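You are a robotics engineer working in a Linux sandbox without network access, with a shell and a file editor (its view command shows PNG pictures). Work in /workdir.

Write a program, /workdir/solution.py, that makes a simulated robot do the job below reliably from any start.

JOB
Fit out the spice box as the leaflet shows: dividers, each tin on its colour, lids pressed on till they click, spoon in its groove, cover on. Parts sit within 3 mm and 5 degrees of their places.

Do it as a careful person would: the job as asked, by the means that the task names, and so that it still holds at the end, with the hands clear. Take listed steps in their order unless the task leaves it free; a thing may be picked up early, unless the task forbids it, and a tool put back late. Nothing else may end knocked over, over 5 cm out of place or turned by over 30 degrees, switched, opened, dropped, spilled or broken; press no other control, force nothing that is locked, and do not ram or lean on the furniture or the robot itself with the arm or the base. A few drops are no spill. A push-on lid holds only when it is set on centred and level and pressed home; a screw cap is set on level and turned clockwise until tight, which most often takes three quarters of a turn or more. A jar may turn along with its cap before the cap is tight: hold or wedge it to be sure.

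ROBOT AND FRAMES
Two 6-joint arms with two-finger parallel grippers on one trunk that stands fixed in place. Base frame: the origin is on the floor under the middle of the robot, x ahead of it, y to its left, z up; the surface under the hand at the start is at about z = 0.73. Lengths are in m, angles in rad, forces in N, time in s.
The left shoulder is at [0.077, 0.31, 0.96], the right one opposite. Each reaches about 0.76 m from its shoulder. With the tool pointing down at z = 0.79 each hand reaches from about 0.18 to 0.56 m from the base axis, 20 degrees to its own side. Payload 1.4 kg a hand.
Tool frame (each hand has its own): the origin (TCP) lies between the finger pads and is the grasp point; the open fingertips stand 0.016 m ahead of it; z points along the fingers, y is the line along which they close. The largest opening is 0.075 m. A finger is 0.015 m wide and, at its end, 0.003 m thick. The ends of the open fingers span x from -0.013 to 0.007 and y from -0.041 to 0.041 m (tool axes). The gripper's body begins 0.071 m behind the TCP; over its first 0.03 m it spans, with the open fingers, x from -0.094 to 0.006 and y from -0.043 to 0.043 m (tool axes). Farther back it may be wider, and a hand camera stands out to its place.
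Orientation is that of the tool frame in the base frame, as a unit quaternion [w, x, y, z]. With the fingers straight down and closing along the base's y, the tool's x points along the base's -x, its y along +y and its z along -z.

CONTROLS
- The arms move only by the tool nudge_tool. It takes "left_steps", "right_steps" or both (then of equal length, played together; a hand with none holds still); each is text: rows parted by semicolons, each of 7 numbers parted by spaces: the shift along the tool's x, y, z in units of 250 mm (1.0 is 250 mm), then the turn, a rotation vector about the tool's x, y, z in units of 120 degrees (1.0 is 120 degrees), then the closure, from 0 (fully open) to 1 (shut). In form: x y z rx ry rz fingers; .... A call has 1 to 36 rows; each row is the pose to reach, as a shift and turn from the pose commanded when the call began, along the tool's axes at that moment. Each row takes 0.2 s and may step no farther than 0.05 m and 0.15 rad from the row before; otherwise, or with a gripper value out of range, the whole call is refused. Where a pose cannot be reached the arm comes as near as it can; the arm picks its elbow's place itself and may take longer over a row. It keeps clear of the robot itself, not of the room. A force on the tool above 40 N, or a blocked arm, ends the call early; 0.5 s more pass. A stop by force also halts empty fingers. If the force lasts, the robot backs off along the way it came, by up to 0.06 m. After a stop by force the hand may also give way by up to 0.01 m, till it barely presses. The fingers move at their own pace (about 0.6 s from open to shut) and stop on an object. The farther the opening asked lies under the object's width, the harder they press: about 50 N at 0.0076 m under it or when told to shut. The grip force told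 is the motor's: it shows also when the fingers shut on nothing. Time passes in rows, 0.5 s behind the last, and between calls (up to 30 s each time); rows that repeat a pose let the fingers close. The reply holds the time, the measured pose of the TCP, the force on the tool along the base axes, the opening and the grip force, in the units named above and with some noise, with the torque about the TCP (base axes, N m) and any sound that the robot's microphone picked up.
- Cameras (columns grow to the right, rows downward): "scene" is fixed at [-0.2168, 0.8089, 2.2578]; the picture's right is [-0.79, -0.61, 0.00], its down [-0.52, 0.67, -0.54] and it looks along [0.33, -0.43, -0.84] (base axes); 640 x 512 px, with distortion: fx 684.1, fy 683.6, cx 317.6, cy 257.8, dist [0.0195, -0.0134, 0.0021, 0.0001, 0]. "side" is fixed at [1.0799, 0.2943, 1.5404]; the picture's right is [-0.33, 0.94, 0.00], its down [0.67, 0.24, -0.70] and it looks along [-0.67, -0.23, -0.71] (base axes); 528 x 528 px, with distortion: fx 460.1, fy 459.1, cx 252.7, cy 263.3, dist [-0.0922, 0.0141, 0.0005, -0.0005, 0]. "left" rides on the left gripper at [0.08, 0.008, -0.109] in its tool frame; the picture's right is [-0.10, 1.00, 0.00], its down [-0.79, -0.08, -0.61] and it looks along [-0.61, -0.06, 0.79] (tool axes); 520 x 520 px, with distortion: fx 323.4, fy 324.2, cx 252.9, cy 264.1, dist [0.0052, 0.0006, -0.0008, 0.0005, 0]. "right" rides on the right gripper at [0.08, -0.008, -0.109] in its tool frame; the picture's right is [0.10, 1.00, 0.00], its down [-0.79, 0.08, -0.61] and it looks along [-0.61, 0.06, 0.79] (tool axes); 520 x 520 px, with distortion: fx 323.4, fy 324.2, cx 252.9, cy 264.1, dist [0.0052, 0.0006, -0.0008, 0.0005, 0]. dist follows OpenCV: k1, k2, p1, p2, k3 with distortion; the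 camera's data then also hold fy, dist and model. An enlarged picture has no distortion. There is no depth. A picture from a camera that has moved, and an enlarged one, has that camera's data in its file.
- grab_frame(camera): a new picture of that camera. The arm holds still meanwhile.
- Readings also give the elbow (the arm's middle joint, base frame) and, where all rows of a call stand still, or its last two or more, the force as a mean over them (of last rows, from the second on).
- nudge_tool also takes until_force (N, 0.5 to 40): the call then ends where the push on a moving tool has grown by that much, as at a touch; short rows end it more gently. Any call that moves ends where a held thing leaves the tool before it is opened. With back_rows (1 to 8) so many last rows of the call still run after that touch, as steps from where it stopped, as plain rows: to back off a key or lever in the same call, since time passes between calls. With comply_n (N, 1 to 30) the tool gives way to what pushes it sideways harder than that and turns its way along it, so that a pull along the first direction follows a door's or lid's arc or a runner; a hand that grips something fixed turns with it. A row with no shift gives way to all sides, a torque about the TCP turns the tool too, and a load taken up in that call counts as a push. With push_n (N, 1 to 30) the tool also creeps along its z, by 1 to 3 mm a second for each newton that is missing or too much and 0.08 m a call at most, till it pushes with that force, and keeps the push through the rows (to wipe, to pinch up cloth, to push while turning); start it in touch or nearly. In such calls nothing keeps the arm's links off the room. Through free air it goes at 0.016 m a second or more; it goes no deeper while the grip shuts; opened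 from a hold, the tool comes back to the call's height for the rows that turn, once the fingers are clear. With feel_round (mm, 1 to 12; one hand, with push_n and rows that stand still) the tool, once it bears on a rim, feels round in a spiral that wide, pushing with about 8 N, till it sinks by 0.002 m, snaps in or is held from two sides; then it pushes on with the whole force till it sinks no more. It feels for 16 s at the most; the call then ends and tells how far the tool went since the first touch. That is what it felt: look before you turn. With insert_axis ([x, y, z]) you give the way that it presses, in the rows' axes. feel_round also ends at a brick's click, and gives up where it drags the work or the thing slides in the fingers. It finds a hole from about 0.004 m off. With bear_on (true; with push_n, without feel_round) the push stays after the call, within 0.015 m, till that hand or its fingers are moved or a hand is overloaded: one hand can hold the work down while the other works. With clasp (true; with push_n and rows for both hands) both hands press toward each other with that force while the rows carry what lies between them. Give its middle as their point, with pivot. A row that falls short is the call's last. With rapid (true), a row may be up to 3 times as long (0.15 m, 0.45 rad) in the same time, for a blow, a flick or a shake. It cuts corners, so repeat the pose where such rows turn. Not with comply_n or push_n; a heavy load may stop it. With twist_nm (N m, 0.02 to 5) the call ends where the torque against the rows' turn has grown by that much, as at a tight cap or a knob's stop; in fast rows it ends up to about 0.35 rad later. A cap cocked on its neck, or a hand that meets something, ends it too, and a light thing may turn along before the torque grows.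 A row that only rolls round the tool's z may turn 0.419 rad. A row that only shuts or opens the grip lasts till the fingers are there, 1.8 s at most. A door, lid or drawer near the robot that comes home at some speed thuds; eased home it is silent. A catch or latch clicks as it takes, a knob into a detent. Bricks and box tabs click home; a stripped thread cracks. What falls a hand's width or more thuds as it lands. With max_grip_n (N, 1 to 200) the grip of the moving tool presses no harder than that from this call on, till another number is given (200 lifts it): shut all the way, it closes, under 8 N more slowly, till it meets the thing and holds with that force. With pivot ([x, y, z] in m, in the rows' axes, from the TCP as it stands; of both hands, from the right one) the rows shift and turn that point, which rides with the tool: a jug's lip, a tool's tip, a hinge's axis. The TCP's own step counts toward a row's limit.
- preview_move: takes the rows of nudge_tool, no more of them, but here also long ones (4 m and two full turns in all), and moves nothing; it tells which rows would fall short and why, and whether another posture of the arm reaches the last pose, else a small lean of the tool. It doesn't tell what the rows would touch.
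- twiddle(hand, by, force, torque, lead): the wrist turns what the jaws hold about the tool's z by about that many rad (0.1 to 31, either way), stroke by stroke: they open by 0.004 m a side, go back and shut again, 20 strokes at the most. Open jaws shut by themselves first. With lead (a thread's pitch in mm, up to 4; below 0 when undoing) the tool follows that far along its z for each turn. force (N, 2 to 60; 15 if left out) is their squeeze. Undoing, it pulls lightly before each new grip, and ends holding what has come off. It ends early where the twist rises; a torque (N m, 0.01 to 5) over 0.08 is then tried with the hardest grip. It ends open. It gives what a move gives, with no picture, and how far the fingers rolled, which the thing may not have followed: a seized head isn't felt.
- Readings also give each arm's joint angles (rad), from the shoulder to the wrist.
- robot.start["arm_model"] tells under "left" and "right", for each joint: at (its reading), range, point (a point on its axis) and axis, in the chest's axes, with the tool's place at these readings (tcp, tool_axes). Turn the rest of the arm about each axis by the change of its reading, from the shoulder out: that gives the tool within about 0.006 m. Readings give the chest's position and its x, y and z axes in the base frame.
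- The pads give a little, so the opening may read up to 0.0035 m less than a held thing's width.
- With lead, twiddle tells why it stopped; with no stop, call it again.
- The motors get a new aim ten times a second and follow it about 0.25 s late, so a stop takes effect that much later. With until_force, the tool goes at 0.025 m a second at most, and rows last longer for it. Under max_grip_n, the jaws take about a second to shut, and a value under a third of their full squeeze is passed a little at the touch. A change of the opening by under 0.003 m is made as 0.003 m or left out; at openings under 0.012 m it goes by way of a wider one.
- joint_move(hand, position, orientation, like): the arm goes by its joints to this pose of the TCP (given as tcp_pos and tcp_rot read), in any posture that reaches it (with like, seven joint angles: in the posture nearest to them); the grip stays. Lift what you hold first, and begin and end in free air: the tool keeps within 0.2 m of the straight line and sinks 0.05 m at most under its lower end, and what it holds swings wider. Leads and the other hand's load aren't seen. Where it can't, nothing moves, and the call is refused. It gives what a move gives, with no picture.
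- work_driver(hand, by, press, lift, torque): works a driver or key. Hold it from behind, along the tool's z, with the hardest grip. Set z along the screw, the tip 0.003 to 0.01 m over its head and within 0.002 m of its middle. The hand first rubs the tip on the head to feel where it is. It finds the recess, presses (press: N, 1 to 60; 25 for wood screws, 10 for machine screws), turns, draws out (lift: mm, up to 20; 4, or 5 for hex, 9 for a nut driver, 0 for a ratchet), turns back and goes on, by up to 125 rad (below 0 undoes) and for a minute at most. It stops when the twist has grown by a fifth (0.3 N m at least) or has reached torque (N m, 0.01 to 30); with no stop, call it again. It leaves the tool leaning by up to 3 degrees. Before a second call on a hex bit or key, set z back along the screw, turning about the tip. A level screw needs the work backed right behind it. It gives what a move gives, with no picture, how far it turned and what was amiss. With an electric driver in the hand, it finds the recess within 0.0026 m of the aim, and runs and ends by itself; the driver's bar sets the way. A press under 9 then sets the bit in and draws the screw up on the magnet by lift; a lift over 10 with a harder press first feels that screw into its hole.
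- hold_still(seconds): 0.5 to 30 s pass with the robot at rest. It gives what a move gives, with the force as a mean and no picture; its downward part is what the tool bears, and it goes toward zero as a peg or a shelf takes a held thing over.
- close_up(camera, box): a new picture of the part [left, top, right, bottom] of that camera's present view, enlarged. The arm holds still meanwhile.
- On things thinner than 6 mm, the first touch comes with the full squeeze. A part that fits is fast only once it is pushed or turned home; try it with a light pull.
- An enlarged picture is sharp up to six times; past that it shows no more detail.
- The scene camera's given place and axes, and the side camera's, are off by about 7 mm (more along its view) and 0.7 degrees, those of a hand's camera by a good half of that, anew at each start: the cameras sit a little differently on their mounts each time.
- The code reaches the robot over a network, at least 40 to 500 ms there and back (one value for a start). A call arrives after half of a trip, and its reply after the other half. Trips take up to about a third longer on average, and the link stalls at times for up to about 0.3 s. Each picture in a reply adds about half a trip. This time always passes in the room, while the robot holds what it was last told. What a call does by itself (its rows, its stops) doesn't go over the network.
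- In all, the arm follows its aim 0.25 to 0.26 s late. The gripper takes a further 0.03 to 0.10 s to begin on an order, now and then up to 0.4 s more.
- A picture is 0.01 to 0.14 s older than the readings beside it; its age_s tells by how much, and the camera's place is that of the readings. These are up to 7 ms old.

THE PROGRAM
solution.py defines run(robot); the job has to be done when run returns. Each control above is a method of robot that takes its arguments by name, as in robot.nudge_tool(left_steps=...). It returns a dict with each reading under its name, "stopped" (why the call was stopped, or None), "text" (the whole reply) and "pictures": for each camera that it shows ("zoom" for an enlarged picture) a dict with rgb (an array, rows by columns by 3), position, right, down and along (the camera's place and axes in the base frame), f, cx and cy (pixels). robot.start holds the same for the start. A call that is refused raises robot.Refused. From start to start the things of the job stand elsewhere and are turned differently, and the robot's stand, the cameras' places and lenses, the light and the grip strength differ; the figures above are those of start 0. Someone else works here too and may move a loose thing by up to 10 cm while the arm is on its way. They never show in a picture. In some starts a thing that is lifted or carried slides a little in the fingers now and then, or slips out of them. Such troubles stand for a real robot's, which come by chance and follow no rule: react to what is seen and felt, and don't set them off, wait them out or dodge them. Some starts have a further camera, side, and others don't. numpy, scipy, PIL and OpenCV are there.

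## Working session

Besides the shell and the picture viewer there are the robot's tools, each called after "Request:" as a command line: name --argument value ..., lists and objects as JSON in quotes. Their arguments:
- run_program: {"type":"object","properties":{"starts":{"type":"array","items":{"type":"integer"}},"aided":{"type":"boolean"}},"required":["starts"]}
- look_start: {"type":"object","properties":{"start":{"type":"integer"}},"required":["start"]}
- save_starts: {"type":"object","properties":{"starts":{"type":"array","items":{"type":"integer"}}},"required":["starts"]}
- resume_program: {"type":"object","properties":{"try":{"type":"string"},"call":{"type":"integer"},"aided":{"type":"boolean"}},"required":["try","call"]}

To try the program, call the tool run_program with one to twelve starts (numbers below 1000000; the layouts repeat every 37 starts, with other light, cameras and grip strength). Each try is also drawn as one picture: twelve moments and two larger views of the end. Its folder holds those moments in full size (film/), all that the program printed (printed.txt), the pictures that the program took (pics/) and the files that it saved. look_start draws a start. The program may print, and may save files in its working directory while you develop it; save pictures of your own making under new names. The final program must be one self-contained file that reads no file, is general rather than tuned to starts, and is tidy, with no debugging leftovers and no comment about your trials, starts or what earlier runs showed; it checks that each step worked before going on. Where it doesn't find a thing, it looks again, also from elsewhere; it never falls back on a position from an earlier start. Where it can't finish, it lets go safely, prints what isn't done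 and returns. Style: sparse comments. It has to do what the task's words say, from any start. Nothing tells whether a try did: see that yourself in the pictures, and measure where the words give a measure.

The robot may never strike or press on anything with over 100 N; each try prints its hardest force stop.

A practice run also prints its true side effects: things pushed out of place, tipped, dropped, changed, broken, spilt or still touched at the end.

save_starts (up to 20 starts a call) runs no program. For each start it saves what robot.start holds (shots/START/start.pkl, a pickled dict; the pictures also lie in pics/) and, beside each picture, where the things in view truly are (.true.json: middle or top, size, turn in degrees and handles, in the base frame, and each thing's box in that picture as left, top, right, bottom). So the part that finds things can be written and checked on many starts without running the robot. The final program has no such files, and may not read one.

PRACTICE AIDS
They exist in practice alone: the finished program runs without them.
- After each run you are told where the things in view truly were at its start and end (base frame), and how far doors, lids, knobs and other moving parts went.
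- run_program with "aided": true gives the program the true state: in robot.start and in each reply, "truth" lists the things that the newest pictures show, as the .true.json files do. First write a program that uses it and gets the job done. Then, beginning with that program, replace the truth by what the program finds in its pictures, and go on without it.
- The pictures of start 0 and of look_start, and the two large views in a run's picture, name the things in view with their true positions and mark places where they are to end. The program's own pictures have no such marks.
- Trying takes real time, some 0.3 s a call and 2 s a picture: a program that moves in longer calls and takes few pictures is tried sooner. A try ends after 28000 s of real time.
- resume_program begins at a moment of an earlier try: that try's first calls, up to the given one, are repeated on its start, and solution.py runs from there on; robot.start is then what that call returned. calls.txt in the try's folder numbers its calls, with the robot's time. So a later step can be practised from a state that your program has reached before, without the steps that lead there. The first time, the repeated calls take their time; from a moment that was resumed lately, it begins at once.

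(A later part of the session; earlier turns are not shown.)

```bash
cd /workdir && wc -l src/*.py && cat src/job.py
```

```text
   286 src/arm.py
    57 src/calib.py
   150 src/core.py
   107 src/find.py
   217 src/fit.py
   174 src/grasps.py
   108 src/hunt.py
   857 src/job.py
    80 src/kin.py
    14 src/main.py
    48 src/plan0.py
   176 src/shapes.py
   266 src/things.py
    53 src/tones.py
  2593 total
from calib import *  #dev
from grasps import *  #dev
from plan0 import *  #dev
from devkit import mm, note, snap  #dev

SAFE = TABLE + 0.17
RELAY = 1.2
RIM = 0.007
# The upward force that the motors' friction shows when the hand has come down through free air.
FRICTION = 2.5
# How far over its seat a thing that is down may seem to be.
SEATED = {"divider": 0.002, "tin": 0.004, "lid": 0.0025, "spoon": 0.0045}
FINE = (0.002, 0.0012, 0.0008)
# How far the box may be from where a picture should have it: the spread, and the range to search.
ELSEWHERE = [0.01, 0.01, 0.004, 0.012, 0.012, 0.05], [0.01, 0.01, 0, 0, 0, 0.05]
NUDGED = [0.004, 0.004, 0.0004, 0.003, 0.003, 0.03], [0.006, 0.006, 0, 0, 0, 0.04]
ASKEW = [0.01, 0.01, 0.01, 0.01, 0.01, 0.02], [0.012, 0.012, 0, 0, 0, 0.02]
STEADY = [0.001, 0.001, 0.0015, 0.003, 0.003, 0.003], [0.003, 0.003, 0.003, 0, 0, 0]
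# The same for a thing in the pinch, from where it last lay there.
FIRM = {"divider": ([0.0004, 0.0003, 0.0004, 0.004, 0.03, 0.003], [0.001, 0, 0.001, 0, 0.06, 0]),
        "spoon": ([0.001, 0.0003, 0.001, 0.2, 0.06, 0.003], [0.003, 0, 0.0018, 0, 0.08, 0])}
LOOSE = [0.004, 0.0006, 0.004, 0.006, 0.06, 0.005], [0.003, 0, 0.0048, 0, 0.08, 0]
ROLLED = [0.004, 0.0006, 0.002, 0.2, 0.06, 0.005], [0.008, 0, 0.003, 0, 0.08, 0]


def aloft(T):
    """T, moved up to the safe height and out from the robot's plate."""
    return frame(np.maximum(T[:3, 3], [0.25, -1, SAFE]), T[:3, :3])


def seated(X, gap=0.0055):
    """Whether the cover, at this pose from its seat, is down over the box's lip all round."""
    return apply(X, np.insert(oblong(-0.099, 0.099, -0.088, 0.088), 2, 0, 1))[:, 2].max() < gap


class Job:
    def __init__(self, robot):
        self.link = Link(robot)
        self.arms = [Arm(self.link, name) for name in ("left", "right")]
        self.world = World()
        self.clutter = self.trip = None
        for thing in self.world.parts:
            thing.grasps = grasps_for(thing)

    def other(self, arm):
        return self.arms[arm is self.arms[0]]

    # Looking round

    def survey(self):
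        """Look over the table with both hands, learn the arms' errors from the box, and find the things."""
        world, views, sightings = self.world, [], []

        def look(arm):
            view = arm.look()
            views.append(view)
            fit = sight_box(view)
            if fit:
                sightings.append((view, inv(view.T) @ fit.T, fit.info))
            return view

        def adjust():
            if not sightings:
                raise Trouble("the box was not found")
            view, seen, _ = max(sightings, key=lambda s: s[2][2, 2])
            T = view.T @ seen
            world.box.put(calibrate(self.arms, sightings, flat(*T[:2, 3], TABLE + FLOOR, yaw_of(T)))[0])
            for view in views:
                view.arm.place(view)

        def tour(arm, poses):
            seen = []
            for T in poses:
                try:
                    arm.move(T, rest=3)
                    seen.append(look(arm))
                except Trouble:
                    arm.slide(UP * 0.02)
                    arm.sync()
            return seen

        for arm in self.arms:
            find_mount(arm, [look(arm)])
        with contextlib.suppress(Trouble):
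            self.arms[1].move(park_pose(self.arms[1]))
        for arm in self.arms:
            arm.closure = 1.0
            tour(arm, [survey_pose(arm, *pose) for pose in SURVEY[arm.name]])
            adjust()
            arm.closure = 0.0
            find_mount(arm, tour(arm, calibration_poses(arm, world.box.T[:3, 3], 4)))
            self.park(arm)
        adjust()
        world.find_room(views)
        plan = Plan(views)
        for thing in [world.cover, world.rack, *sorted(world.tins, key=lambda t: t.colour == "black"),
                      *world.lids, world.spoon]:
            world.locate(thing, plan)
        note("survey", [f"{t.name[:3]}{t.sure * 100:.0f}" for t in world.things if hasattr(t, "sure")])  #dev
        self.clutter = plan.clutter()
        for thing in world.others():
            if thing.kind in ("tin", "lid"):
                self.clutter = self.clutter[np.linalg.norm(self.clutter - thing.T[:2, 3], axis=1) > 0.047]

    def find(self, thing):
        """Look for a thing anew: first round where it was last, then all over the table."""
        world, views = self.world, []
        centres = SEARCH if thing.last is None else [thing.last[:2, 3], *SEARCH]
        for k, centre in enumerate(np.insert(centres, 2, TABLE + (0.06 if thing is world.cover else 0.015), 1)):
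            arm = self.nearest_arm(centre)
            arm.closure, arm.skew, pair = 1.0, np.eye(4), []
            self.park(self.other(arm))
            for T in lookouts(world, arm, centre):
                self.travel(arm, T)
                pair.append(arm.look())
            views += pair
            near = k == 0 and thing.last is not None
            area = np.repeat(centre[:2], 2) + [-0.14, 0.14, -0.14, 0.14] if near else AREA
            sure = world.locate(thing, Plan(views, area)) if pair and thing.pattern else 0
            world.tried, first = [], sure  #dev
            if pair and thing in world.parts and (near or sure < 0.4):
                sure = world.hunt(thing, pair, centre) or sure * (sure > 0.3)
                self.hunted(thing, pair, centre)  #dev
            note(" find", thing.name, k, len(views), "%.2f %.2f" % (first, sure), thing.astray, "c", self.link.robot.count())  #dev
            if sure:
                return world.review(thing, pair)
            thing.put(None)
        thing.tries += 8
        raise Trouble(f"the {thing.name} was not found")

    def hunted(self, thing, views, centre):  #dev
        import pickle  #dev
        for score, worth, gap, T, fits in self.world.tried: note("   guess %.2f %.2f gap %.0f" % (score, worth, gap * 1e3), (T[:3, 3] - UP * TABLE) * 1e3, "tilt %.0f" % np.degrees(np.arccos(T[2, 2])), *["%.2f/%d" % (f.support, f.count) for f in fits])  #dev
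        if self.world.tried: snap(self, max(self.world.tried, key=lambda t: t[1])[4])  #dev
        pickle.dump((self.link.robot.count(), self.world.things.index(thing), centre, thing.last, [(v.T, v.tool, v.opening, v.blocked.astype(bool)) for v in views], [t.T for t in self.world.things]), open("hunt.pkl", "ab"))  #dev

    # Moving about

    def park(self, arm):
        """Take an arm out of the way; what it holds stays upright."""
        arm.skew, T = np.eye(4), park_pose(arm)
        if arm.holding:
            now = arm.true(arm.aim)
            turn = np.arctan2(*(T[:2, 3] - arm.chain.base)[::-1]) - np.arctan2(*(now[:2, 3] - arm.chain.base)[::-1])
            T = arm.nearest(frame(T[:3, 3] + [0.03, 0, -0.05], rot(UP * turn) @ now[:3, :3]))
        if np.linalg.norm(arm.true(arm.aim)[:3, 3] - T[:3, 3]) > 0.02:
            self.travel(arm, T)

    def watch(self, trip):
        """Have the idle arm look at the box from its own side, and not along a divider."""
        arm, centre, seat = self.other(trip.arm), trip.box.T[:3, 3], trip.box.T @ trip.seat
        T, aside = (watch_pose(arm, eye, centre) for eye in WATCH[arm.name])
        usual, other = (abs(unit(eye[:2] - seat[:2, 3]) @ seat[:2, 1]) for eye in WATCH[arm.name])
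        free = np.linalg.norm(aside[:2, 3] - centre[:2]) > 0.2 and self.world.headroom(aside) > 0.03
        if trip.thing.kind == "divider" and usual < min(0.4, other - 0.1) and free and arm.reaches(aside, 0.05):
            T = aside
            note("  watch aside %.2f %.2f" % (usual, other))  #dev
        if np.linalg.norm(untwist(inv(arm.true(arm.aim)) @ T)) > 0.08:
            arm.closure, arm.skew = 0.0, np.eye(4)
            self.travel(arm, T)

    def travel(self, arm, T):
        """To T by way of the safe height, round the leaflet."""
        start = arm.true(arm.aim)
        path = arm.route(start, T)
        if np.linalg.norm(T[:2, 3] - start[:2, 3]) > 0.04 or np.linalg.norm(untwist(inv(start) @ T)[3:]) > 0.3:
            A, B = (arm.nearest(aloft(P)) for P in (start, T))
            level = arm.route(A, B)
            for pull in (0.0, 0.04, 0.08, 0.12, 0.16):
                bow = np.sin(np.pi * np.arange(1, len(level)) / len(level)) ** 0.5
                path = [arm.nearest(aloft(flat(-pull * b, 0) @ P)) for b, P in zip(bow, level[:-1])] + [B]
                if min(self.world.headroom(P) for P in path) > min(0.015, *map(self.world.headroom, (A, B))) - 0.002:
                    break
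            path = arm.route(start, A) + path + arm.route(B, T)
        arm.follow(path + [T] * 2)
        arm.sync()
        if np.linalg.norm(arm.pose()[:3, 3] - T[:3, 3]) > 0.025:
            raise Trouble(f"the {arm.name} arm does not get to its place")

    # Planning

    def efforts(self, thing, T, tight, before=(None, None)):
        return [efforts(self.world, arm, thing, thing.grasps, T, tight, b) for arm, b in zip(self.arms, before)]

    def cheapest(self, thing, picks, places, care=1.0):
        return min((Trip(arm, thing, thing.grasps, a, b, care) for arm, a, b in zip(self.arms, picks, places)),
                   key=lambda t: t.cost)

    def nearest_arm(self, point):
        return min((arm for arm in self.arms if not arm.holding), key=lambda a: np.linalg.norm(a.chain.base - point[:2]))

    def plan(self, thing, errand=None):
        """The next trip: to the thing's seat or its errand, or to a spot on the table from where that is easier."""
        world, box = self.world, self.world.box
        inside = thing.kind != "cover" and np.linalg.norm(world.offset(thing)[:3, 3]) < 0.009
        picks, places = self.efforts(thing, thing.T, inside), self.efforts(thing, box.T @ thing.seat, True)
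        if errand:
            places = [[best_stroke(world, arm, errand, g.T)[:2] if g in RAKES else (np.inf, None) for g in thing.grasps]
                      for arm in self.arms]
        trip = self.cheapest(thing, picks, picks if inside else places)
        if thing.astray and thing.kind in ("tin", "lid") and thing.T[2, 2] < 0.9:
            righting = self.righting(thing)
            if righting.cost + RELAY < trip.cost:
                return righting
        trip.final, trip.inside, trip.errand, total = True, inside, errand, trip.cost
        if total > RELAY + 0.2 and thing.kind != "divider" and not inside:
            for spot in self.spots(thing):
                rest = RELAY + self.cheapest(thing, self.efforts(thing, spot, False, places), places).cost
                if rest < total:
                    first = self.cheapest(thing, picks, self.efforts(thing, spot, True, picks), 0.4)
                    if first.cost + rest < total:
                        trip, total = first, first.cost + rest
        far = not np.isfinite(total) or trip.grasp.lean > 0.6 and thing.faults > 2
        if thing.kind == "lid" and far and not (inside or thing.astray or world.spoon.done) and thing.T[0, 3] > 0.45:
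            if world.spoon.T is None:
                self.find(world.spoon)
            with contextlib.suppress(Trouble):
                return self.plan(world.spoon, thing)
        if not np.isfinite(trip.cost):
            world.lose(world.rack if thing in world.rack.riders else thing)
            raise Trouble(f"the {thing.name} is out of reach")
        turn = yaw_of(inv(box.T @ thing.seat) @ trip.target)
        if len(thing.symmetry) < 3:
            turn = min(thing.symmetry, key=lambda yaw: abs(wrap(yaw - turn)))
        trip.box, trip.seat = box, thing.seat @ flat(0, 0, 0, turn)
        return trip

    def early_trip(self):
        """The trip that fetches a lid from behind the box while the hand still fits over the box, if one is needed."""
        world, filled = self.world, self.world.filled()
        for lid in world.lids:
            if lid.T is None and lid.last is not None and lid.faults < 4:
                self.find(lid)
            if lid.T is not None and lid.T[0, 3] > world.box.T[0, 3] and lid.faults < 4:
                picks = self.efforts(lid, lid.T, False)
                later = [efforts(filled, arm, lid, lid.grasps, lid.T, False) for arm in self.arms]
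                if self.cheapest(lid, picks, picks).cost + 10 < self.cheapest(lid, later, later).cost:
                    trips = [self.cheapest(lid, picks, self.efforts(lid, spot, True, picks)) for spot in self.spots(lid)]
                    trip = min(trips, key=lambda trip: trip.cost, default=None)
                    if trip and np.isfinite(trip.cost):
                        return trip
        return None

    def righting(self, thing):
        """The trip that stands a toppled thing up again on the table."""
        grasps, trips = righting_grasps(thing), []
        for arm in self.arms:
            picks = efforts(self.world, arm, thing, grasps, thing.T, False)
            trips += [Trip(arm, thing, grasps, picks, efforts(self.world, arm, thing, grasps, spot, True, picks))
                      for spot in self.spots(thing) or [flat(*thing.T[:2, 3], TABLE)]]
        return min(trips, key=lambda trip: trip.cost)

    def spots(self, thing):
        """Free places on the table where a thing can be put down, handy for both arms."""
        world = self.world
        xy = lattice((0.2, -0.25), (0.55, 0.45), 0.01)
        xy = xy[cKDTree(self.clutter).query(xy)[0] > thing.radius + 0.01]
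        gap = world.distance(np.column_stack([xy, np.full(len(xy), TABLE + 0.004)]), world.others(thing))
        xy, chosen = xy[gap > thing.radius + 0.02], []
        for wish in ((0.33, 0.02), (0.38, -0.06), (0.33, 0.12), (0.42, 0.0)) if len(xy) else ():
            p = xy[np.argmin(np.linalg.norm(xy - wish, axis=1))]
            if all(np.linalg.norm(p - c) > 0.02 for c in chosen):
                chosen.append(p)
        return [flat(*p, TABLE, yaw) for p in chosen for yaw in (turns(6) if len(thing.symmetry) < 3 else [0])]

    def pair_lids(self):
        """Give each tin the lid that is easiest to bring to it."""
        world = self.world
        seats = [tin.seat @ flat(0, 0, NECK) for tin in world.tins]
        places = [self.efforts(world.lids[0], world.box.T @ seat, True) for seat in seats]
        costs = np.zeros((len(seats), len(seats)))
        for i, lid in enumerate(world.lids):
            if lid.T is not None:
                picks = self.efforts(lid, lid.T, False)
                costs[i] = [min(self.cheapest(lid, picks, p).cost, 4) for p in places]
        for lid, k in zip(world.lids, linear_sum_assignment(costs)[1]):
            lid.tin, lid.seat, lid.name = world.tins[k], seats[k], f"lid of the {world.tins[k].name}"
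        world.parts[9:15] = sorted(world.lids, key=lambda lid: 1 if lid.T is None else lid.T[0, 3])
< truncated lines 295-572 >
...g, self.link.robot.count(), trip.thing.name, trip.arm.name, trip.seat, X, self.world.box.T, fit.support, [(v.T, v.tool) for v in trip.views], {t.name: (inv(self.world.box.T) @ t.T, t.done) for t in self.world.box.load()[1:]}), open("rec.pkl", "ab"))  #dev

    def refit(self, trip, thing):
        """Place anew a thing that stands level in the box."""
        world = self.world
        scene = world.scene(thing, thing.tin)
        if trip.arm.holding:
            scene.append((trip.thing.shape, trip.views[0].tool @ trip.held))
        fit = Fit(trip.views, thing.shape, thing.T, [0.002, 0.002, 0.0001, 0.001, 0.001, 0.001], scene,
                  [0.003, 0.003, 0, 0, 0, 0], FINE, 0.03)
        if fit.count > 40 and fit.support > 0.45:
            world.stow(thing, frame(np.r_[fit.T[:2, 3], thing.T[2, 3]], thing.T[:3, :3]))
        self.said += " %.2f/%d:%.1f,%.1f" % (fit.support, fit.count, *(world.offset(thing)[:2, 3] * 1000))  #dev

    def check(self, trip):
        """See where the thing has come to rest, and whether the tins still stand in their places."""
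        world, thing = self.world, trip.thing
        if thing is world.cover:
            X = self.see_cover(trip)
            thing.done = seated(X, 0.003) and np.hypot(*X[:2, 3]) < 0.012
            world.stow(thing, world.box.T @ trip.seat @ (np.eye(4) if thing.done else X))
            return
        guess = inv(world.box.T) @ thing.T
        views = self.views(trip)
        fit = Fit(views, thing.shape, world.box.T @ guess,
                  [0.005, 0.005, 0.005, 0.03, 0.03, 0.05 if len(thing.symmetry) < 3 else 0.001],
                  world.scene(thing), [0.004, 0.004, 0.004, 0, 0, 0], FINE, 0.03)
        X = inv(world.box.T @ trip.seat) @ fit.T
        snap(self, self.debug + [fit])  #dev
        note("  rests", mm(untwist(X)), "| %.2f/%d" % (fit.support, fit.count), "|" + self.said, "c", self.link.robot.count())  #dev
        self.record(trip, "rests", X, fit)  #dev
        if fit.support < 0.25:
            raise Missing(thing)
        level = X[2, 3] < SEATED[thing.kind] and tilt_of(X) < 0.06
        thing.fast = thing.fast and X[2, 3] < 0.004
        world.stow(thing, world.box.T @ trip.seat @ (flat(*X[:2, 3], 0, yaw_of(X)) if level else X))
        self.said = "   self/others"  #dev
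        if level:
            self.refit(trip, thing)
        thing.done = level and world.placed(thing) and (thing.kind != "lid" or thing.fast)
        for tin in world.tins:
            top = tin.load()[-1]
            if top.done and top is not thing and tin is not thing.tin:
                self.refit(trip, top)
                top.done = np.hypot(*world.offset(top)[:2, 3]) < 0.0024
        note(self.said)  #dev

    # Setting things in

    def hover(self, trip, height):
        if not trip.inside:
            self.travel(trip.arm, trip.arm.nearest(trip.goal(height)))
        self.watch(trip)
        trip.bias = np.zeros(3)
        return self.observe(trip, True)

    def sway(self, trip, X, rows, sizes):
        """Bring the held thing slowly toward a pose from its seat, while the wrist sways it."""
        arm = trip.arm
        way = untwist(inv(arm.aim) @ arm.order(trip.goal(0, frame(trip.bias) @ X)))
        arm.wiggle([arm.aim @ twist(way * min(1, k / (rows - 4))) for k in range(1, rows + 1)],
                   trip.held[:3, 3], trip.box.T @ trip.seat, sizes)
        return self.observe(trip)

    def lower(self, trip, X, rows=14, sizes=(0.003, 0.003, 0.012)):
        """Sway down to a pose in free air, and learn how far the arm trails."""
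        seen = self.sway(trip, X, rows, sizes)
        trip.bias -= [0.7, 0.7, 0.9] * np.clip(seen[:3, 3] - X[:3, 3], -0.006, 0.006)
        trip.bias = np.clip(trip.bias, [-0.008, -0.008, -0.005], 0.008)
        return seen

    def settle(self, trip, X):
        """From X, bring the held thing or the fingertips onto its seat or just over it, as near the middle as may be."""
        for attempt in range(7):
            least = max(-apply(inv(trip.held), FINGER[2:5])[:, 2].min(), 0)
            gap = X[2, 3] - least
            near = np.hypot(*X[:2, 3]) < 0.0013 + 0.0002 * attempt and abs(yaw_of(X)) < 0.04
            if gap < 0.002 and near or gap > 0.007 and attempt > 1 or attempt == 6:
                break
            sliding = trip.thing.fast and attempt < 2
            if gap < 0.005 and not sliding:
                trip.arm.slide(UP * (trip.goal(least + 0.006)[2, 3] - trip.arm.true(trip.arm.aim)[2, 3]), 0.003)
            X = self.lower(trip, flat(0, 0, least + (0.001 if sliding else 0.0004)))
        if gap > 0.004:
            raise Trouble(f"the {trip.thing.name} does not go down onto its seat")

    def set_divider(self, trip):
        """Feel for the slots with the divider's foot, then shake it down."""
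        arm, half, bias, stalls = trip.arm, trip.thing.radius, np.zeros(3), 0
        X = self.hover(trip, 0.05)
        if not trip.inside:
            arm.descend(trip.goal(0.031), 0.012)
            X = self.observe(trip)
        for step in range(14):
            target, foot, height = trip.box.T @ trip.seat, trip.held[:3, 3], X[2, 3]
            ends = height + half * X[2, 0] * np.array([-1, 1])
            if ends.max() < 0.0012 or stalls and height < 0.004:
                return
            if stalls > 1:
                break
            entered = ends.max() < 0.0268 and (abs(X[1, 3]) < 0.003 or height < 0.02)
            if entered:
                way = untwist(inv(arm.aim) @ arm.order(trip.goal(max(height - 0.012, -0.005))))
                arm.wiggle([arm.aim @ twist(way * min(1, k / 9)) for k in range(1, 13)], foot, target, [0.002, 0.002, 0.012])
            else:
                bias -= 0.6 * np.r_[X[:2, 3], yaw_of(X)]
                pitch = np.clip(untwist(X)[4], -0.02, 0.02) * (ends.min() < 0.0265)
                T = trip.goal(0.029 - half * abs(pitch), flat(*bias[:2], 0, bias[2]) @ frame(R=rot([0, pitch, 0])))
                arm.wiggle([arm.order(raised(arm.lag(T), -0.007 * min(1, k / 24))) for k in range(1, 31)],
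                           foot, target, [0.0025, 0.005, 0.026])
            X = self.observe(trip)
            stalls += entered and height - X[2, 3] < 0.002
        raise Trouble(f"the {trip.thing.name} does not go into its slots")

    def set_tin(self, trip):
        X = self.hover(trip, 0.06)
        if not trip.inside:
            self.lower(trip, flat(0, 0, 0.036))
            X = self.lower(trip, flat(0, 0, 0.008), 18)
        self.settle(trip, X)

    def hook(self, trip):
        """Tip the lid a little, so that its low edge finds its way round the tin's neck."""
        arm, tin, seat = trip.arm, trip.thing.tin, trip.box.T @ trip.seat
        inward = np.r_[seat[:2, :2].T @ unit(arm.chain.base - seat[:2, 3]), 0]
        tilt = frame(R=rot(0.07 * np.cross(UP, inward)))
        for attempt in range(5):
            self.refit(trip, tin)
            note("   tin", self.said.split()[-1])  #dev
            over = flat(*(inv(trip.box.T @ trip.seat) @ tin.T)[:2, 3]) @ frame(0.0012 * inward) @ tilt
            arm.move(trip.goal(0.02, over), 0.01, 0)
            self.lower(trip, raised(over, 0.011), 14, (0.004, 0.004, 0))
            X = self.sway(trip, raised(over, 0.003), 28, (0.004, 0.004, 0))
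            if X[2, 3] < RIM - 0.0014:
                return
            arm.slide(UP * 0.025)
            self.observe(trip)
        raise Trouble(f"the {trip.thing.name} does not go on")

    def press(self, trip, limit):
        """Press straight down on the held thing until it clicks, then ease off."""
        arm, force = trip.arm, 0
        rest = arm.aim
        for more in (10, 7, 4, 3, 3, 3, 3, 3):
            arm.send([arm.pressing(rest, trip.held[:3, 3], force + more * k / 6) for k in range(1, 7)])
            force += more
            note("  push", force, arm.reading("wrist_force"), self.link.sounds)  #dev
            if self.clicked() or np.linalg.norm(arm.reading("wrist_force")) > limit:
                break
        arm.send([arm.pressing(rest, trip.held[:3, 3], f) for f in np.linspace(force, 0, 12)])

    def clicked(self):
        return "snap" in self.link.sounds or "click" in self.link.sounds

    def pull(self, trip):
        """Lift the lid a little, and see whether its tin comes along."""
        tin = trip.thing.tin
        self.lower(trip, flat(0, 0, 0.011))
        lid = trip.views[0].tool @ trip.held
        scene = self.world.scene(tin) + [(trip.thing.shape, lid)]
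        along, left = (Fit(trip.views, tin.shape, T, [0.002, 0.002, 0.0005, 0.01, 0.01, 0.001], scene,
                           [0.003, 0.003, 0, 0, 0, 0], (0.001, 0.0008), 0.03) for T in (lid @ flat(0, 0, -NECK), tin.T))
        note("   pull %.2f/%d %.2f/%d" % (along.support, along.count, left.support, left.count))  #dev
        return along.support > left.support

    def set_lid(self, trip):
        lid = trip.thing
        X = self.hover(trip, 0.04)
        self.link.sounds = ""
        if X[2, 3] > RIM - 0.0014 and not lid.fast:
            self.hook(trip)
        for limit in () if lid.fast else (28, 32):
            if not self.clicked():
                self.sway(trip, flat(0, 0, 0.001), 16, (0.004, 0.004, 0))
                self.press(trip, limit)
        lid.fast = lid.fast or self.clicked() or self.pull(trip)
        if not lid.fast:
            raise Trouble(f"the {lid.name} does not click")
        self.settle(trip, self.observe(trip))

    def set_spoon(self, trip):
        X = self.hover(trip, 0.06)
        if not trip.inside:
            self.lower(trip, flat(0, 0, 0.026))
            X = self.lower(trip, flat(0, 0, 0.012))
        self.settle(trip, X)

    def set_cover(self, trip):
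        """Hook one corner of the cover over the box's lip, draw it against the lip, and let the rest down."""
        arm, box = trip.arm, self.world.box
        if np.linalg.norm(arm.pose()[:2, 3] - box.T[:2, 3]) < 0.15:
            self.park(arm)
        self.watch(trip)
        self.said, self.debug = "", []  #dev
        view = self.overview(trip)
        self.align(view, self.see_box(trip, view, ASKEW[0], ASKEW[1]), True)
        self.hover(trip, 0.06)
        self.see_box(trip, trip.views[0], [0.001] * 3 + [0.002] * 3, None)
        note("  box", self.said)  #dev
        for corner in np.array([[1, 1, 0], [-1, 1, 0]] * 2) @ trip.seat[:3, :3]:
            tilt = frame(R=rot(0.06 * np.cross(UP, corner)))
            for height in (0.042, 0.026):
                self.lower(trip, frame(0.003 * corner + UP * height) @ tilt)
            for height in (0.0085, 0.005, 0.002):
                X = self.sway(trip, frame(0.003 * corner + UP * height) @ tilt, 14, (0.002, 0.002, 0.008))
                if apply(X, corner * [0.0995, 0.08775, 0])[2] < 0.0045:
                    break
            self.sway(trip, frame(-0.006 * corner + UP * height) @ tilt, 14, (0.002, 0.002, 0.012))
            X = self.sway(trip, frame(-0.005 * corner + UP * 0.001), 30, (0.002, 0.002, 0.015))
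            if not seated(X):
                X = self.sway(trip, frame(-0.002 * corner - UP * 0.001), 20, (0.004, 0.004, 0.02))
            if seated(X):
                return
            arm.slide(UP * 0.03)
            self.observe(trip)
        raise Trouble("the cover does not go on")

    # The job

    def step(self, thing):
        """One trip with a thing, or the rest of it."""
        world = self.world
        for lost in (world.box, world.rack if thing in world.rack.riders else thing):
            if lost.T is None and not (lost is thing and self.holding()):
                self.find(lost)
        if not self.holding():
            self.trip = None
            self.trip = trip = thing is world.dividers[0] and self.early_trip() or self.plan(thing)
            note(trip.thing.name, trip.arm.name, "inside" if trip.inside else "rake" if trip.errand else "final" if trip.final else "relay", "cost %.2f lean %.0f" % (trip.cost, np.degrees(trip.grasp.lean)), "bend %.2f %.2f" % tuple(trip.arm.chain.bend(trip.arm.posture(T @ trip.grasp.T)) for T in (trip.source, trip.target)), "t", self.link.last["t"], "call", self.link.robot.count())  #dev
            self.pick(trip)
        trip, thing = self.trip, self.trip.thing
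        if trip.errand:
            return self.rake(trip)
        if not trip.final:
            return self.shed(trip) if trip.faults else self.put_down(trip)
        if trip.faults > 2 and not (trip.inside or thing.fast or thing.kind == "divider"):
            return self.shed(trip)
        getattr(self, "set_" + thing.kind)(trip)
        self.let_go(trip)
        self.check(trip)

    def holding(self):
        return any(arm.holding for arm in self.arms)

    def recover(self, trouble):
        """Draw the working hand back after something has gone wrong."""
        trip = self.trip
        if isinstance(trouble, Missing):
            self.world.lose(trouble.thing)
        if trip is None:
            return
        arm = trip.arm
        trip.faults += 1
        trip.thing.faults += 1
        if not arm.holding:
            self.world.mishaps.append(trip.source @ trip.grasp.T)
        if arm.holding and arm.reading("opening") < arm.holding:
            trip.thing.put(arm.pose() @ trip.held)
            self.world.lose(trip.thing)
            arm.holding = 0
        for _ in range(4) if not trip.inside or not arm.holding else ():
            try:
                arm.slide(UP * np.clip(TABLE + 0.13 - arm.pose()[2, 3], 0.002, 0.1), 0.005)
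                return arm.sync()
            except Trouble:
                continue

    def leave(self):
        """Set down whatever is still held, and take both hands clear."""
        if self.holding():
            with contextlib.suppress(Trouble):
                self.shed(self.trip)
        for arm in self.arms:
            with contextlib.suppress(Trouble):
                self.park(arm)

    def work(self):
        world = self.world
        try:
            if world.box.tries: raise StopIteration  #dev
            world.box.tries = 1  #dev
            self.draw_box()
        except StopIteration: pass  #dev
        except Trouble as trouble:
            self.recover(trouble)
        while world.todo():
            thing = world.todo()[0]
            if self.holding():
                thing = self.trip.thing
            if thing.kind == "lid" and thing.tin is None:
                self.pair_lids()
            thing.tries += 1
            if thing.tries > 24:
                raise Trouble(f"the {thing.name} could not be put in its place")
            try:
                self.step(thing)
            except Trouble as trouble:
                note("TROUBLE", trouble, "c", self.link.robot.count())  #dev
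                self.recover(trouble)
                if thing.kind == "lid" and self.trip is None:
                    world.parts[9:15] = sorted(world.parts[9:15], key=lambda lid: lid is thing)
            self.after(thing)  #dev
```

View /workdir/runs/050_start112/film.png

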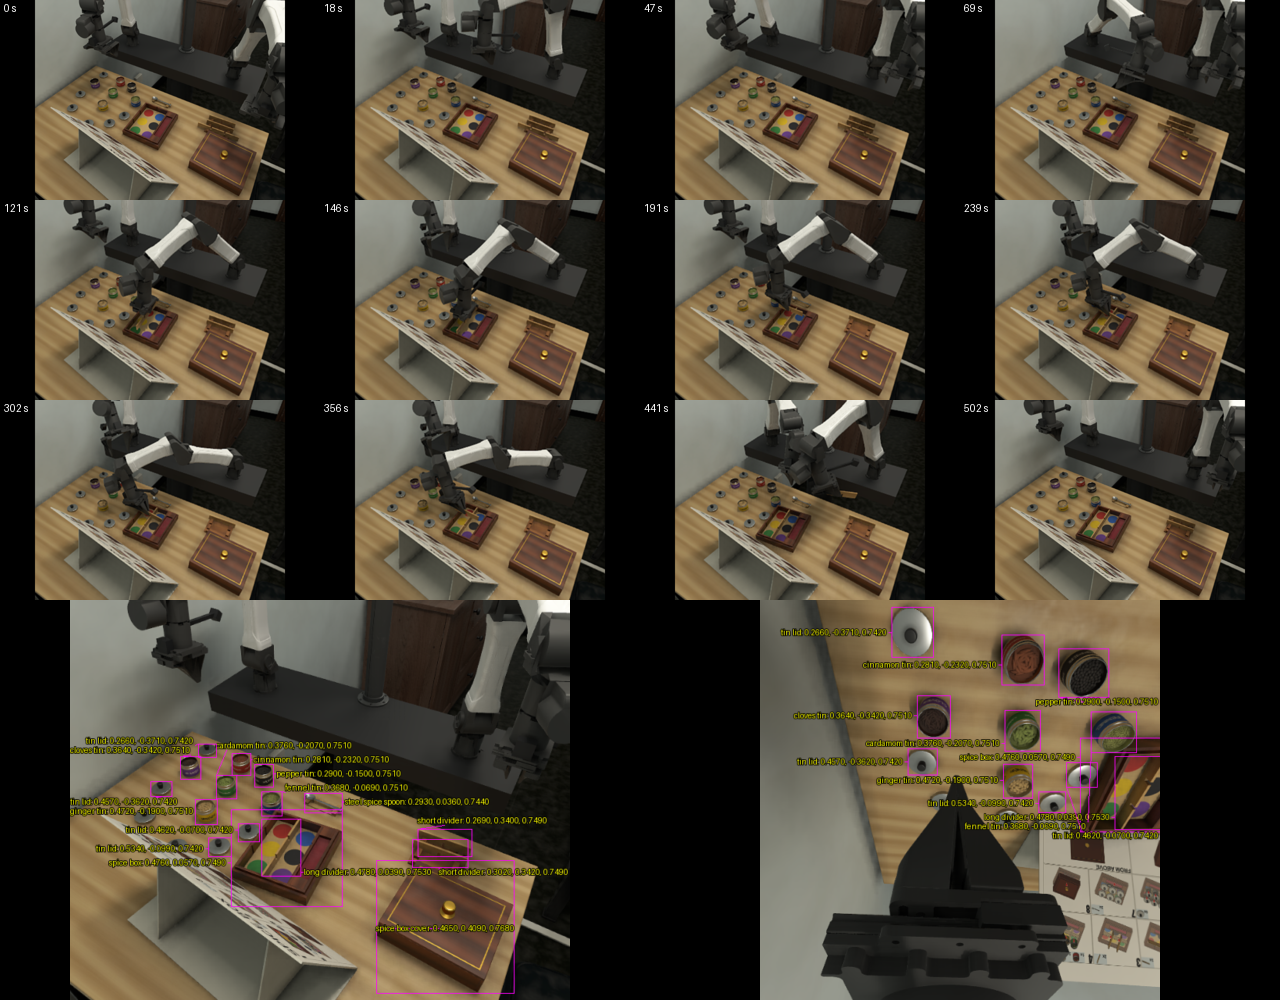

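```bash
cd /workdir && sed -n 293,575p src/job.py
```

```text
            fit = Fit([view], thing.shape, thing.T, [0.002, 0.001, 0.0005, 0.003, 0.002, 0.005],
                      world.around(thing, thing.T), [0.003, 0.002, 0, 0, 0, 0], (0.002, 0.001))
        elif views:
            fit = world.fit(thing, thing.T, view, 0.018)
            note(" one %.2f/%d" % (fit.support, fit.count), mm(untwist(inv(thing.T) @ fit.T)))  #dev
            fit = Fit([view, *views], thing.shape, upright(fit.T, True), [0.01, 0.01, 0.01, 0.2, 0.2, 0.1],
                      world.around(thing, thing.T), [0.01, 0, 0.013, 0, 0.27, 0])
        else:
            fit = world.fit(thing, thing.T, view, within)
        note(" seen %.2f/%d" % (fit.support, fit.count), mm(untwist(inv(thing.T) @ fit.T)), "z %.1f" % ((fit.T[2, 3] - TABLE) * 1e3), "c", self.link.robot.count())  #dev
        snap(self, [fit])  #dev
        if fit.support > (0.3 if thing.kind == "divider" else 0.4):
            thing.put(fit.T)
        elif within > 0.01 or fit.sought > 25:
            raise Missing(world.rack if thing in world.rack.riders else thing)
        trip.source = thing.stand(thing.T) @ turn
        return trip.source @ trip.grasp.T

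    def side_views(self, arm, T):
        """Pictures from both sides of the tool's pose T, which tell how high a thing lies."""
        views = []
        for side in (0.05, -0.05):
            P = raised(T @ flat(0, side), 0.03)
            points, room = hand_points(0.02)
            if arm.reaches(P) and self.world.clearance(apply(P, points), room) > 0.01:
                self.travel(arm, P) if not views else arm.move(P, 0.02, 3)
                views.append(arm.look())
        return views

    def opening(self, trip, T):
        """The opening that leaves the fingers the most room, both to the thing and to what stands around."""
        def room(opening):
            P, margin = hand_points(round(opening, 4))
            outside = self.world.clearance(apply(T, P), margin, trip.thing) + 0.0015
            return min(outside, (opening - trip.grasp.width) / 2) + 0.05 * opening
        return max(np.linspace(trip.grasp.wide, trip.grasp.loose, 4), key=room)

    def reach(self, trip):
        """Bring the fingers down to the thing after a look from above; returns the pose that they aim at."""
        arm, T, mate = trip.arm, trip.source @ trip.grasp.T, self.other(trip.arm)
        if min(np.linalg.norm(mate.pose()[:2, 3] - P[:2, 3]) for P in (T, trip.target)) < 0.27 or mate.pose()[2, 3] < 0.96:
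            self.park(mate)
        height = max(0.03, TABLE + 0.075 - T[2, 3])
        arm.closure, arm.skew = 1 - self.opening(trip, T) / OPEN, np.eye(4)
        over = arm.nearest(raised(T, height))
        views = self.side_views(arm, over) if trip.thing.kind == "spoon" and not trip.inside else []
        arm.move(over, 0.02, 3) if views else self.travel(arm, over)
        T = self.sight(trip, 0.012, views)
        arm.descend(raised(T, 0.002 if trip.thing.kind == "spoon" else -0.002), height - 0.006)
        return T

    def approach(self, trip):
        """Bring the fingers exactly to their place at the thing; returns that pose and by how much they miss it."""
        arm, spoon = trip.arm, trip.thing.kind == "spoon"
        self.reach(trip)
        T = self.sight(trip, 0.004)
        note(" down", "%.1f" % ((arm.pose() - T)[2, 3] * 1e3), arm.reading("wrist_force"))  #dev
        push = arm.reading("wrist_force")[2] - FRICTION
        if push > 2:
            high = apply(arm.pose(), TIP)[2] > max(apply(T, TIP)[2] + 0.003 + 0.002 * spoon, TABLE + 0.008)
            if high and push > (5.5 if spoon else 12):
                raise Trouble(f"a finger stands on something beside the {trip.thing.name}")
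            arm.slide(UP * (0.004 + push / 2000), 0.002)
        n = self.link.robot.count()  #dev
        miss = arm.trim(T, [0, 0, 0.01], 0.0013, np.inf if push > 2 or spoon else 0.0015)
        note(" trim", self.link.robot.count() - n, mm(miss))  #dev
        if spoon:
            self.feel_down(trip, T)
            miss[2] = (trip.source @ trip.grasp.T - arm.pose())[2, 3]
        return T, miss

    def feel_down(self, trip, T):
        """Lower the fingertips round the spoon's handle, till they meet what it lies on."""
        arm = trip.arm
        for _ in range(12):
            over = (arm.pose() - T)[2, 3]
            touch = arm.reading("wrist_force")[2] > (9 if over > 0.001 else 5.5)
            note("  feel %.1f" % (over * 1e3), arm.reading("wrist_force"))  #dev
            if touch or over < (-0.009 if trip.thing.faults else -0.004):
                break
            arm.slide(-UP * 0.0018, 0.002)
        if over < 0.005 and (trip.inside or (apply(T, TIP) - apply(trip.grasp.T, TIP))[2] < TABLE + 0.005):
            trip.source = raised(trip.source, over)

    def draw(self, arm, thing, hold):
        """Draw a thing nearer over the table, with the shut fingers or with what they hold."""
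        cost, T, legs = best_stroke(self.world, arm, thing, hold)
        note(" draw", thing.name, arm.name, "cost %.2f" % cost, "r %.3f" % arm.span(thing.T), None if legs is None else legs[-1] * 1e3)  #dev
        if not np.isfinite(cost):
            raise Trouble(f"the {thing.name} cannot be drawn nearer")
        trip = Trip(arm, thing, [Grasp(inv(thing.T) @ T)], [(cost, thing.T)], [(0, frame(legs[-1]) @ thing.T)])
        self.trip = self.trip or trip
        tip = apply(self.reach(trip), TIP)
        def peek(tag):  #dev
            if thing.kind != "lid": return  #dev
            view = arm.look(); fit = self.world.fit(thing, thing.T, view, 0.025)  #dev
            sp = Fit([view], self.world.spoon.shape, arm.pose() @ inv(hold), [1e-5] * 6); snap(self, [sp, fit])  #dev
            note("  peek", tag, "%.2f" % fit.support, "lid in spoon frame", (hold @ inv(arm.pose()) @ fit.T)[:3, 3] * 1e3, "moved", mm(untwist(inv(T0) @ fit.T)), "c", self.link.robot.count())  #dev
        T0 = thing.T; peek("down")  #dev
        start, lead, way = arm.true(arm.aim), np.zeros(3), unit(legs[-1])
        for k, shift in enumerate([*legs, *[legs[-1]] * 3]):
            arm.move(frame(shift + lead) @ start, 0.003, 0)
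            miss = tip + shift - apply(arm.pose(), TIP)
            note("   miss", miss * 1e3, arm.reading("wrist_force"))  #dev
            if k >= len(legs) - 1 and miss @ way < 0.003:
                break
            lead += 0.7 * np.clip(miss, [-0.012, -0.012, -0.004], [0.012, 0.012, 0.004])
        thing.put(frame(legs[-1] * .85) @ thing.T); peek("end"); thing.put(T0)  #dev
        arm.move(frame(-0.005 * way) @ arm.pose(), rest=1)
        arm.move(raised(arm.pose(), 0.05), 0.008)
        thing.put(frame(legs[-1] - 0.008 * way) @ thing.T)
        self.world.lose(thing)

    def draw_box(self):
        """Draw the box a little nearer if it stands at the end of the arms' reach."""
        world, box = self.world, self.world.box
        places = [self.efforts(d, box.T @ d.seat, True) for d in world.dividers]
        if max(self.cheapest(d, p, p).cost for d, p in zip(world.dividers, places)) > 4:
            self.draw(self.nearest_arm(box.T[:3, 3]), box, np.eye(4))

    def rake(self, trip):
        """Rake a lid that lies out of reach nearer with the spoon, and put the spoon down again."""
        lid, trip.errand, trip.faults = trip.errand, None, 3
        lid.faults = 0
        fits = np.isfinite(best_stroke(self.world, trip.arm, lid, inv(trip.held))[0])
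        self.draw(trip.arm, lid, inv(trip.held) if fits else trip.grasp.T)
        self.shed(trip)

    def pick(self, trip):
        world, arm, thing, grasp = self.world, trip.arm, trip.thing, trip.grasp
        T, miss = self.approach(trip)
        if np.hypot(*miss[:2]) > 0.005 or miss[2] < -0.008:
            raise Trouble(f"the fingers do not get to the {thing.name}")
        trip.held = inv(arm.pose()) @ trip.source
        trip.held[1, 3] = 0
        arm.grip(0)
        note(" grip", arm.reading("opening"), arm.reading("grip_force"))  #dev
        if abs(arm.reading("opening") + 0.001 - grasp.width) > 0.0035:
            arm.grip(self.opening(trip, T))
            raise Missing(world.rack if thing in world.rack.riders else thing)
        world.take(thing)
        arm.holding = max(grasp.width - 0.005, 0.0015)
        if not trip.inside:
            arm.slide(UP * 0.02, 0.005)

    def let_go(self, trip):
        arm, T = trip.arm, trip.arm.pose()
        trip.thing.put(T @ trip.held)
        arm.holding = 0
        arm.grip(self.opening(trip, T))
        arm.slide(UP * max(0.035, TABLE + 0.095 - T[2, 3]), 0.006)
        arm.sync()

    def put_down(self, trip):
        arm, thing = trip.arm, trip.thing
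        goal, arm.skew = trip.target @ inv(trip.held), np.eye(4)
        try:
            self.travel(arm, arm.nearest(raised(goal, 0.055)))
            arm.descend(raised(goal, -0.004), 0.03)
        except Trouble:
            self.world.mishaps += [goal] * 3
            raise
        self.let_go(trip)
        thing.put(flat(*thing.T[:2, 3], TABLE, yaw_of(thing.T)))

    def shed(self, trip):
        """Put the held thing down on the table, where it was taken if there is no better spot."""
        ways = [(efforts(self.world, trip.arm, trip.thing, [trip.grasp], spot, True)[0]) for spot in self.spots(trip.thing)]
        trip.target = min(ways + [(9, trip.source)], key=lambda way: way[0])[1]
        self.put_down(trip)

    # Watching the work in the box

    def overview(self, trip):
        """A picture of the box from the hand that watches."""
        arm = trip.arm
        view = self.other(arm).zoom(apply(self.world.box.T, lattice((-0.105, -0.11, -0.01), (0.105, 0.075, 0.06), 0.1)))
        for part in gripper_parts(arm.reading("opening")):
            view.block(apply(arm.pose(), part), 0.005)
        return view

    def see_box(self, trip, view, sigma, search):
        """The box's pose according to this view."""
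        world, box = self.world, self.world.box
        fixed = [divider for divider in world.dividers if divider.done]
        scene = world.scene(box, *fixed)
        if trip.arm.holding:
            scene.append((trip.thing.shape, trip.arm.pose() @ trip.held))
        shape = Group([(box.shape, np.eye(4))] + [(divider.shape, divider.seat) for divider in fixed])
        fit = Fit([view], shape, box.T, sigma, scene, search)
        self.said += " %.2f/%d " % (fit.support, fit.count) + mm(untwist(inv(box.T) @ fit.T))  #dev
        self.debug.append(fit)  #dev
        if fit.support < 0.3:
            note(self.said); snap(self, self.debug)  #dev
            raise Missing(box)
        return fit.T

    def align(self, view, seen, lasting):
        """Set a view right in which the box was seen at this pose."""
        shift = self.world.box.T @ inv(seen)
        view.T, view.tool = shift @ view.T, shift @ view.tool
        if lasting:
            view.arm.skew = shift @ view.arm.skew

    def views(self, trip, anew=False):
        """A picture from the working hand and one from the other, each set right by the box.

        At first the working hand tells where the box stands; after that the still one tells how it moves.
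        """
        self.said, self.debug = "", []  #dev
        box, own, far = self.world.box, trip.arm.look(), self.overview(trip)
        first, second = (own, far) if anew else (far, own)
        seen = self.see_box(trip, first, *(ELSEWHERE if anew else NUDGED))
        box.put(upright(frame(np.r_[seen[:2, 3], box.T[2, 3]], seen[:3, :3])))
        self.align(first, seen, anew)
        self.align(second, self.see_box(trip, second, *(ASKEW if anew else STEADY)), True)
        trip.views = own, far
        return own, far

    def see_cover(self, trip):
        """The cover's pose from its seat; the box, which it hides, is taken to stand still."""
        arm, cover, view = trip.arm, trip.thing, self.overview(trip)
        T = arm.pose() @ trip.held if arm.holding else cover.T
        fit = max((Fit([view], cover.shape, T, [0.01] * 3 + [0.03] * 3, search=search)
                   for search in ([0.012, 0.012, 0, 0, 0, 0.03], [0.004, 0.004, 0.005, 0.05, 0.05, 0])), key=lambda f: f.count)
        X = inv(self.world.box.T @ trip.seat) @ fit.T
        snap(self, [fit])  #dev
        note("  obs", mm(untwist(X)), "| %.2f/%d" % (fit.support, fit.count), mm(untwist(inv(T) @ fit.T)), "| F", arm.reading("wrist_force")[2], "c", self.link.robot.count())  #dev
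        if fit.support < 0.5:
            raise Missing(cover)
        trip.held, trip.views = inv(arm.pose()) @ fit.T, [view]
        return X

    def observe(self, trip, anew=False):
        """The held thing's pose from its seat."""
        world, thing = self.world, trip.thing
        if thing is world.cover:
            return self.see_cover(trip)
        views = self.views(trip, anew)
        long, fits = len(thing.symmetry) < 3, []
        sigma, search = ROLLED if thing is world.spoon else LOOSE
        guesses = [(1.0, 0, *FIRM[thing.kind])] if long and not anew else []
        guesses += [(0.7 - 4 * abs(slip), slip, sigma, np.multiply(search, wide))
                    for slip, wide in [(0, 1), (0, 3)] + [(x, 2) for x in (0.012, -0.012, 0.024, -0.024, 0.036, -0.036) if long]]
        for worth, slip, sigma, search in guesses:
            tool = inv(trip.held @ flat(slip, 0))
            pinch = flat(*apply(tool, [0, 0, 0.007]), np.arctan2(-tool[0, 1], tool[1, 1]))
            fit = Fit(views, thing.shape, views[0].tool @ inv(tool), sigma, world.scene(), search, FINE, 0.03, pinch)
            fits.append((fit.count * worth, fit))
            if fit.support > (0.65 if long else 0.55):
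                break
        fit = max(fits, key=lambda found: found[0])[1]
        if thing is world.spoon:
            fit.T = thing.stand(fit.T)
        trip.held = inv(views[0].tool) @ fit.T
        X = inv(world.box.T @ trip.seat) @ fit.T
        snap(self, self.debug + [fit])  #dev
        note("  obs", mm(untwist(X)), "| %.2f/%d" % (fit.support, fit.count), mm(untwist(trip.grasp.T @ trip.held)), "|" + self.said, "| F", trip.arm.reading("wrist_force")[2], "c", self.link.robot.count())  #dev
        self.record(trip, "obs", X, fit)  #dev
        return X

    def record(self, trip, tag, X, fit):  #dev
        import pickle  #dev
        pickle.dump((tag, self.link.robot.count(), trip.thing.name, trip.arm.name, trip.seat, X, self.world.box.T, fit.support, [(v.T, v.tool) for v in trip.views], {t.name: (inv(self.world.box.T) @ t.T, t.done) for t in self.world.box.load()[1:]}), open("rec.pkl", "ab"))  #dev

    def refit(self, trip, thing):
        """Place anew a thing that stands level in the box."""
        world = self.world
        scene = world.scene(thing, thing.tin)
        if trip.arm.holding:
            scene.append((trip.thing.shape, trip.views[0].tool @ trip.held))
        fit = Fit(trip.views, thing.shape, thing.T, [0.002, 0.002, 0.0001, 0.001, 0.001, 0.001], scene,
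                  [0.003, 0.003, 0, 0, 0, 0], FINE, 0.03)
        if fit.count > 40 and fit.support > 0.45:
            world.stow(thing, frame(np.r_[fit.T[:2, 3], thing.T[2, 3]], thing.T[:3, :3]))
        self.said += " %.2f/%d:%.1f,%.1f" % (fit.support, fit.count, *(world.offset(thing)[:2, 3] * 1000))  #dev

    def check(self, trip):
        """See where the thing has come to rest, and whether the tins still stand in their places."""
        world, thing = self.world, trip.thing
        if thing is world.cover:
            X = self.see_cover(trip)
            thing.done = seated(X, 0.003) and np.hypot(*X[:2, 3]) < 0.012
```

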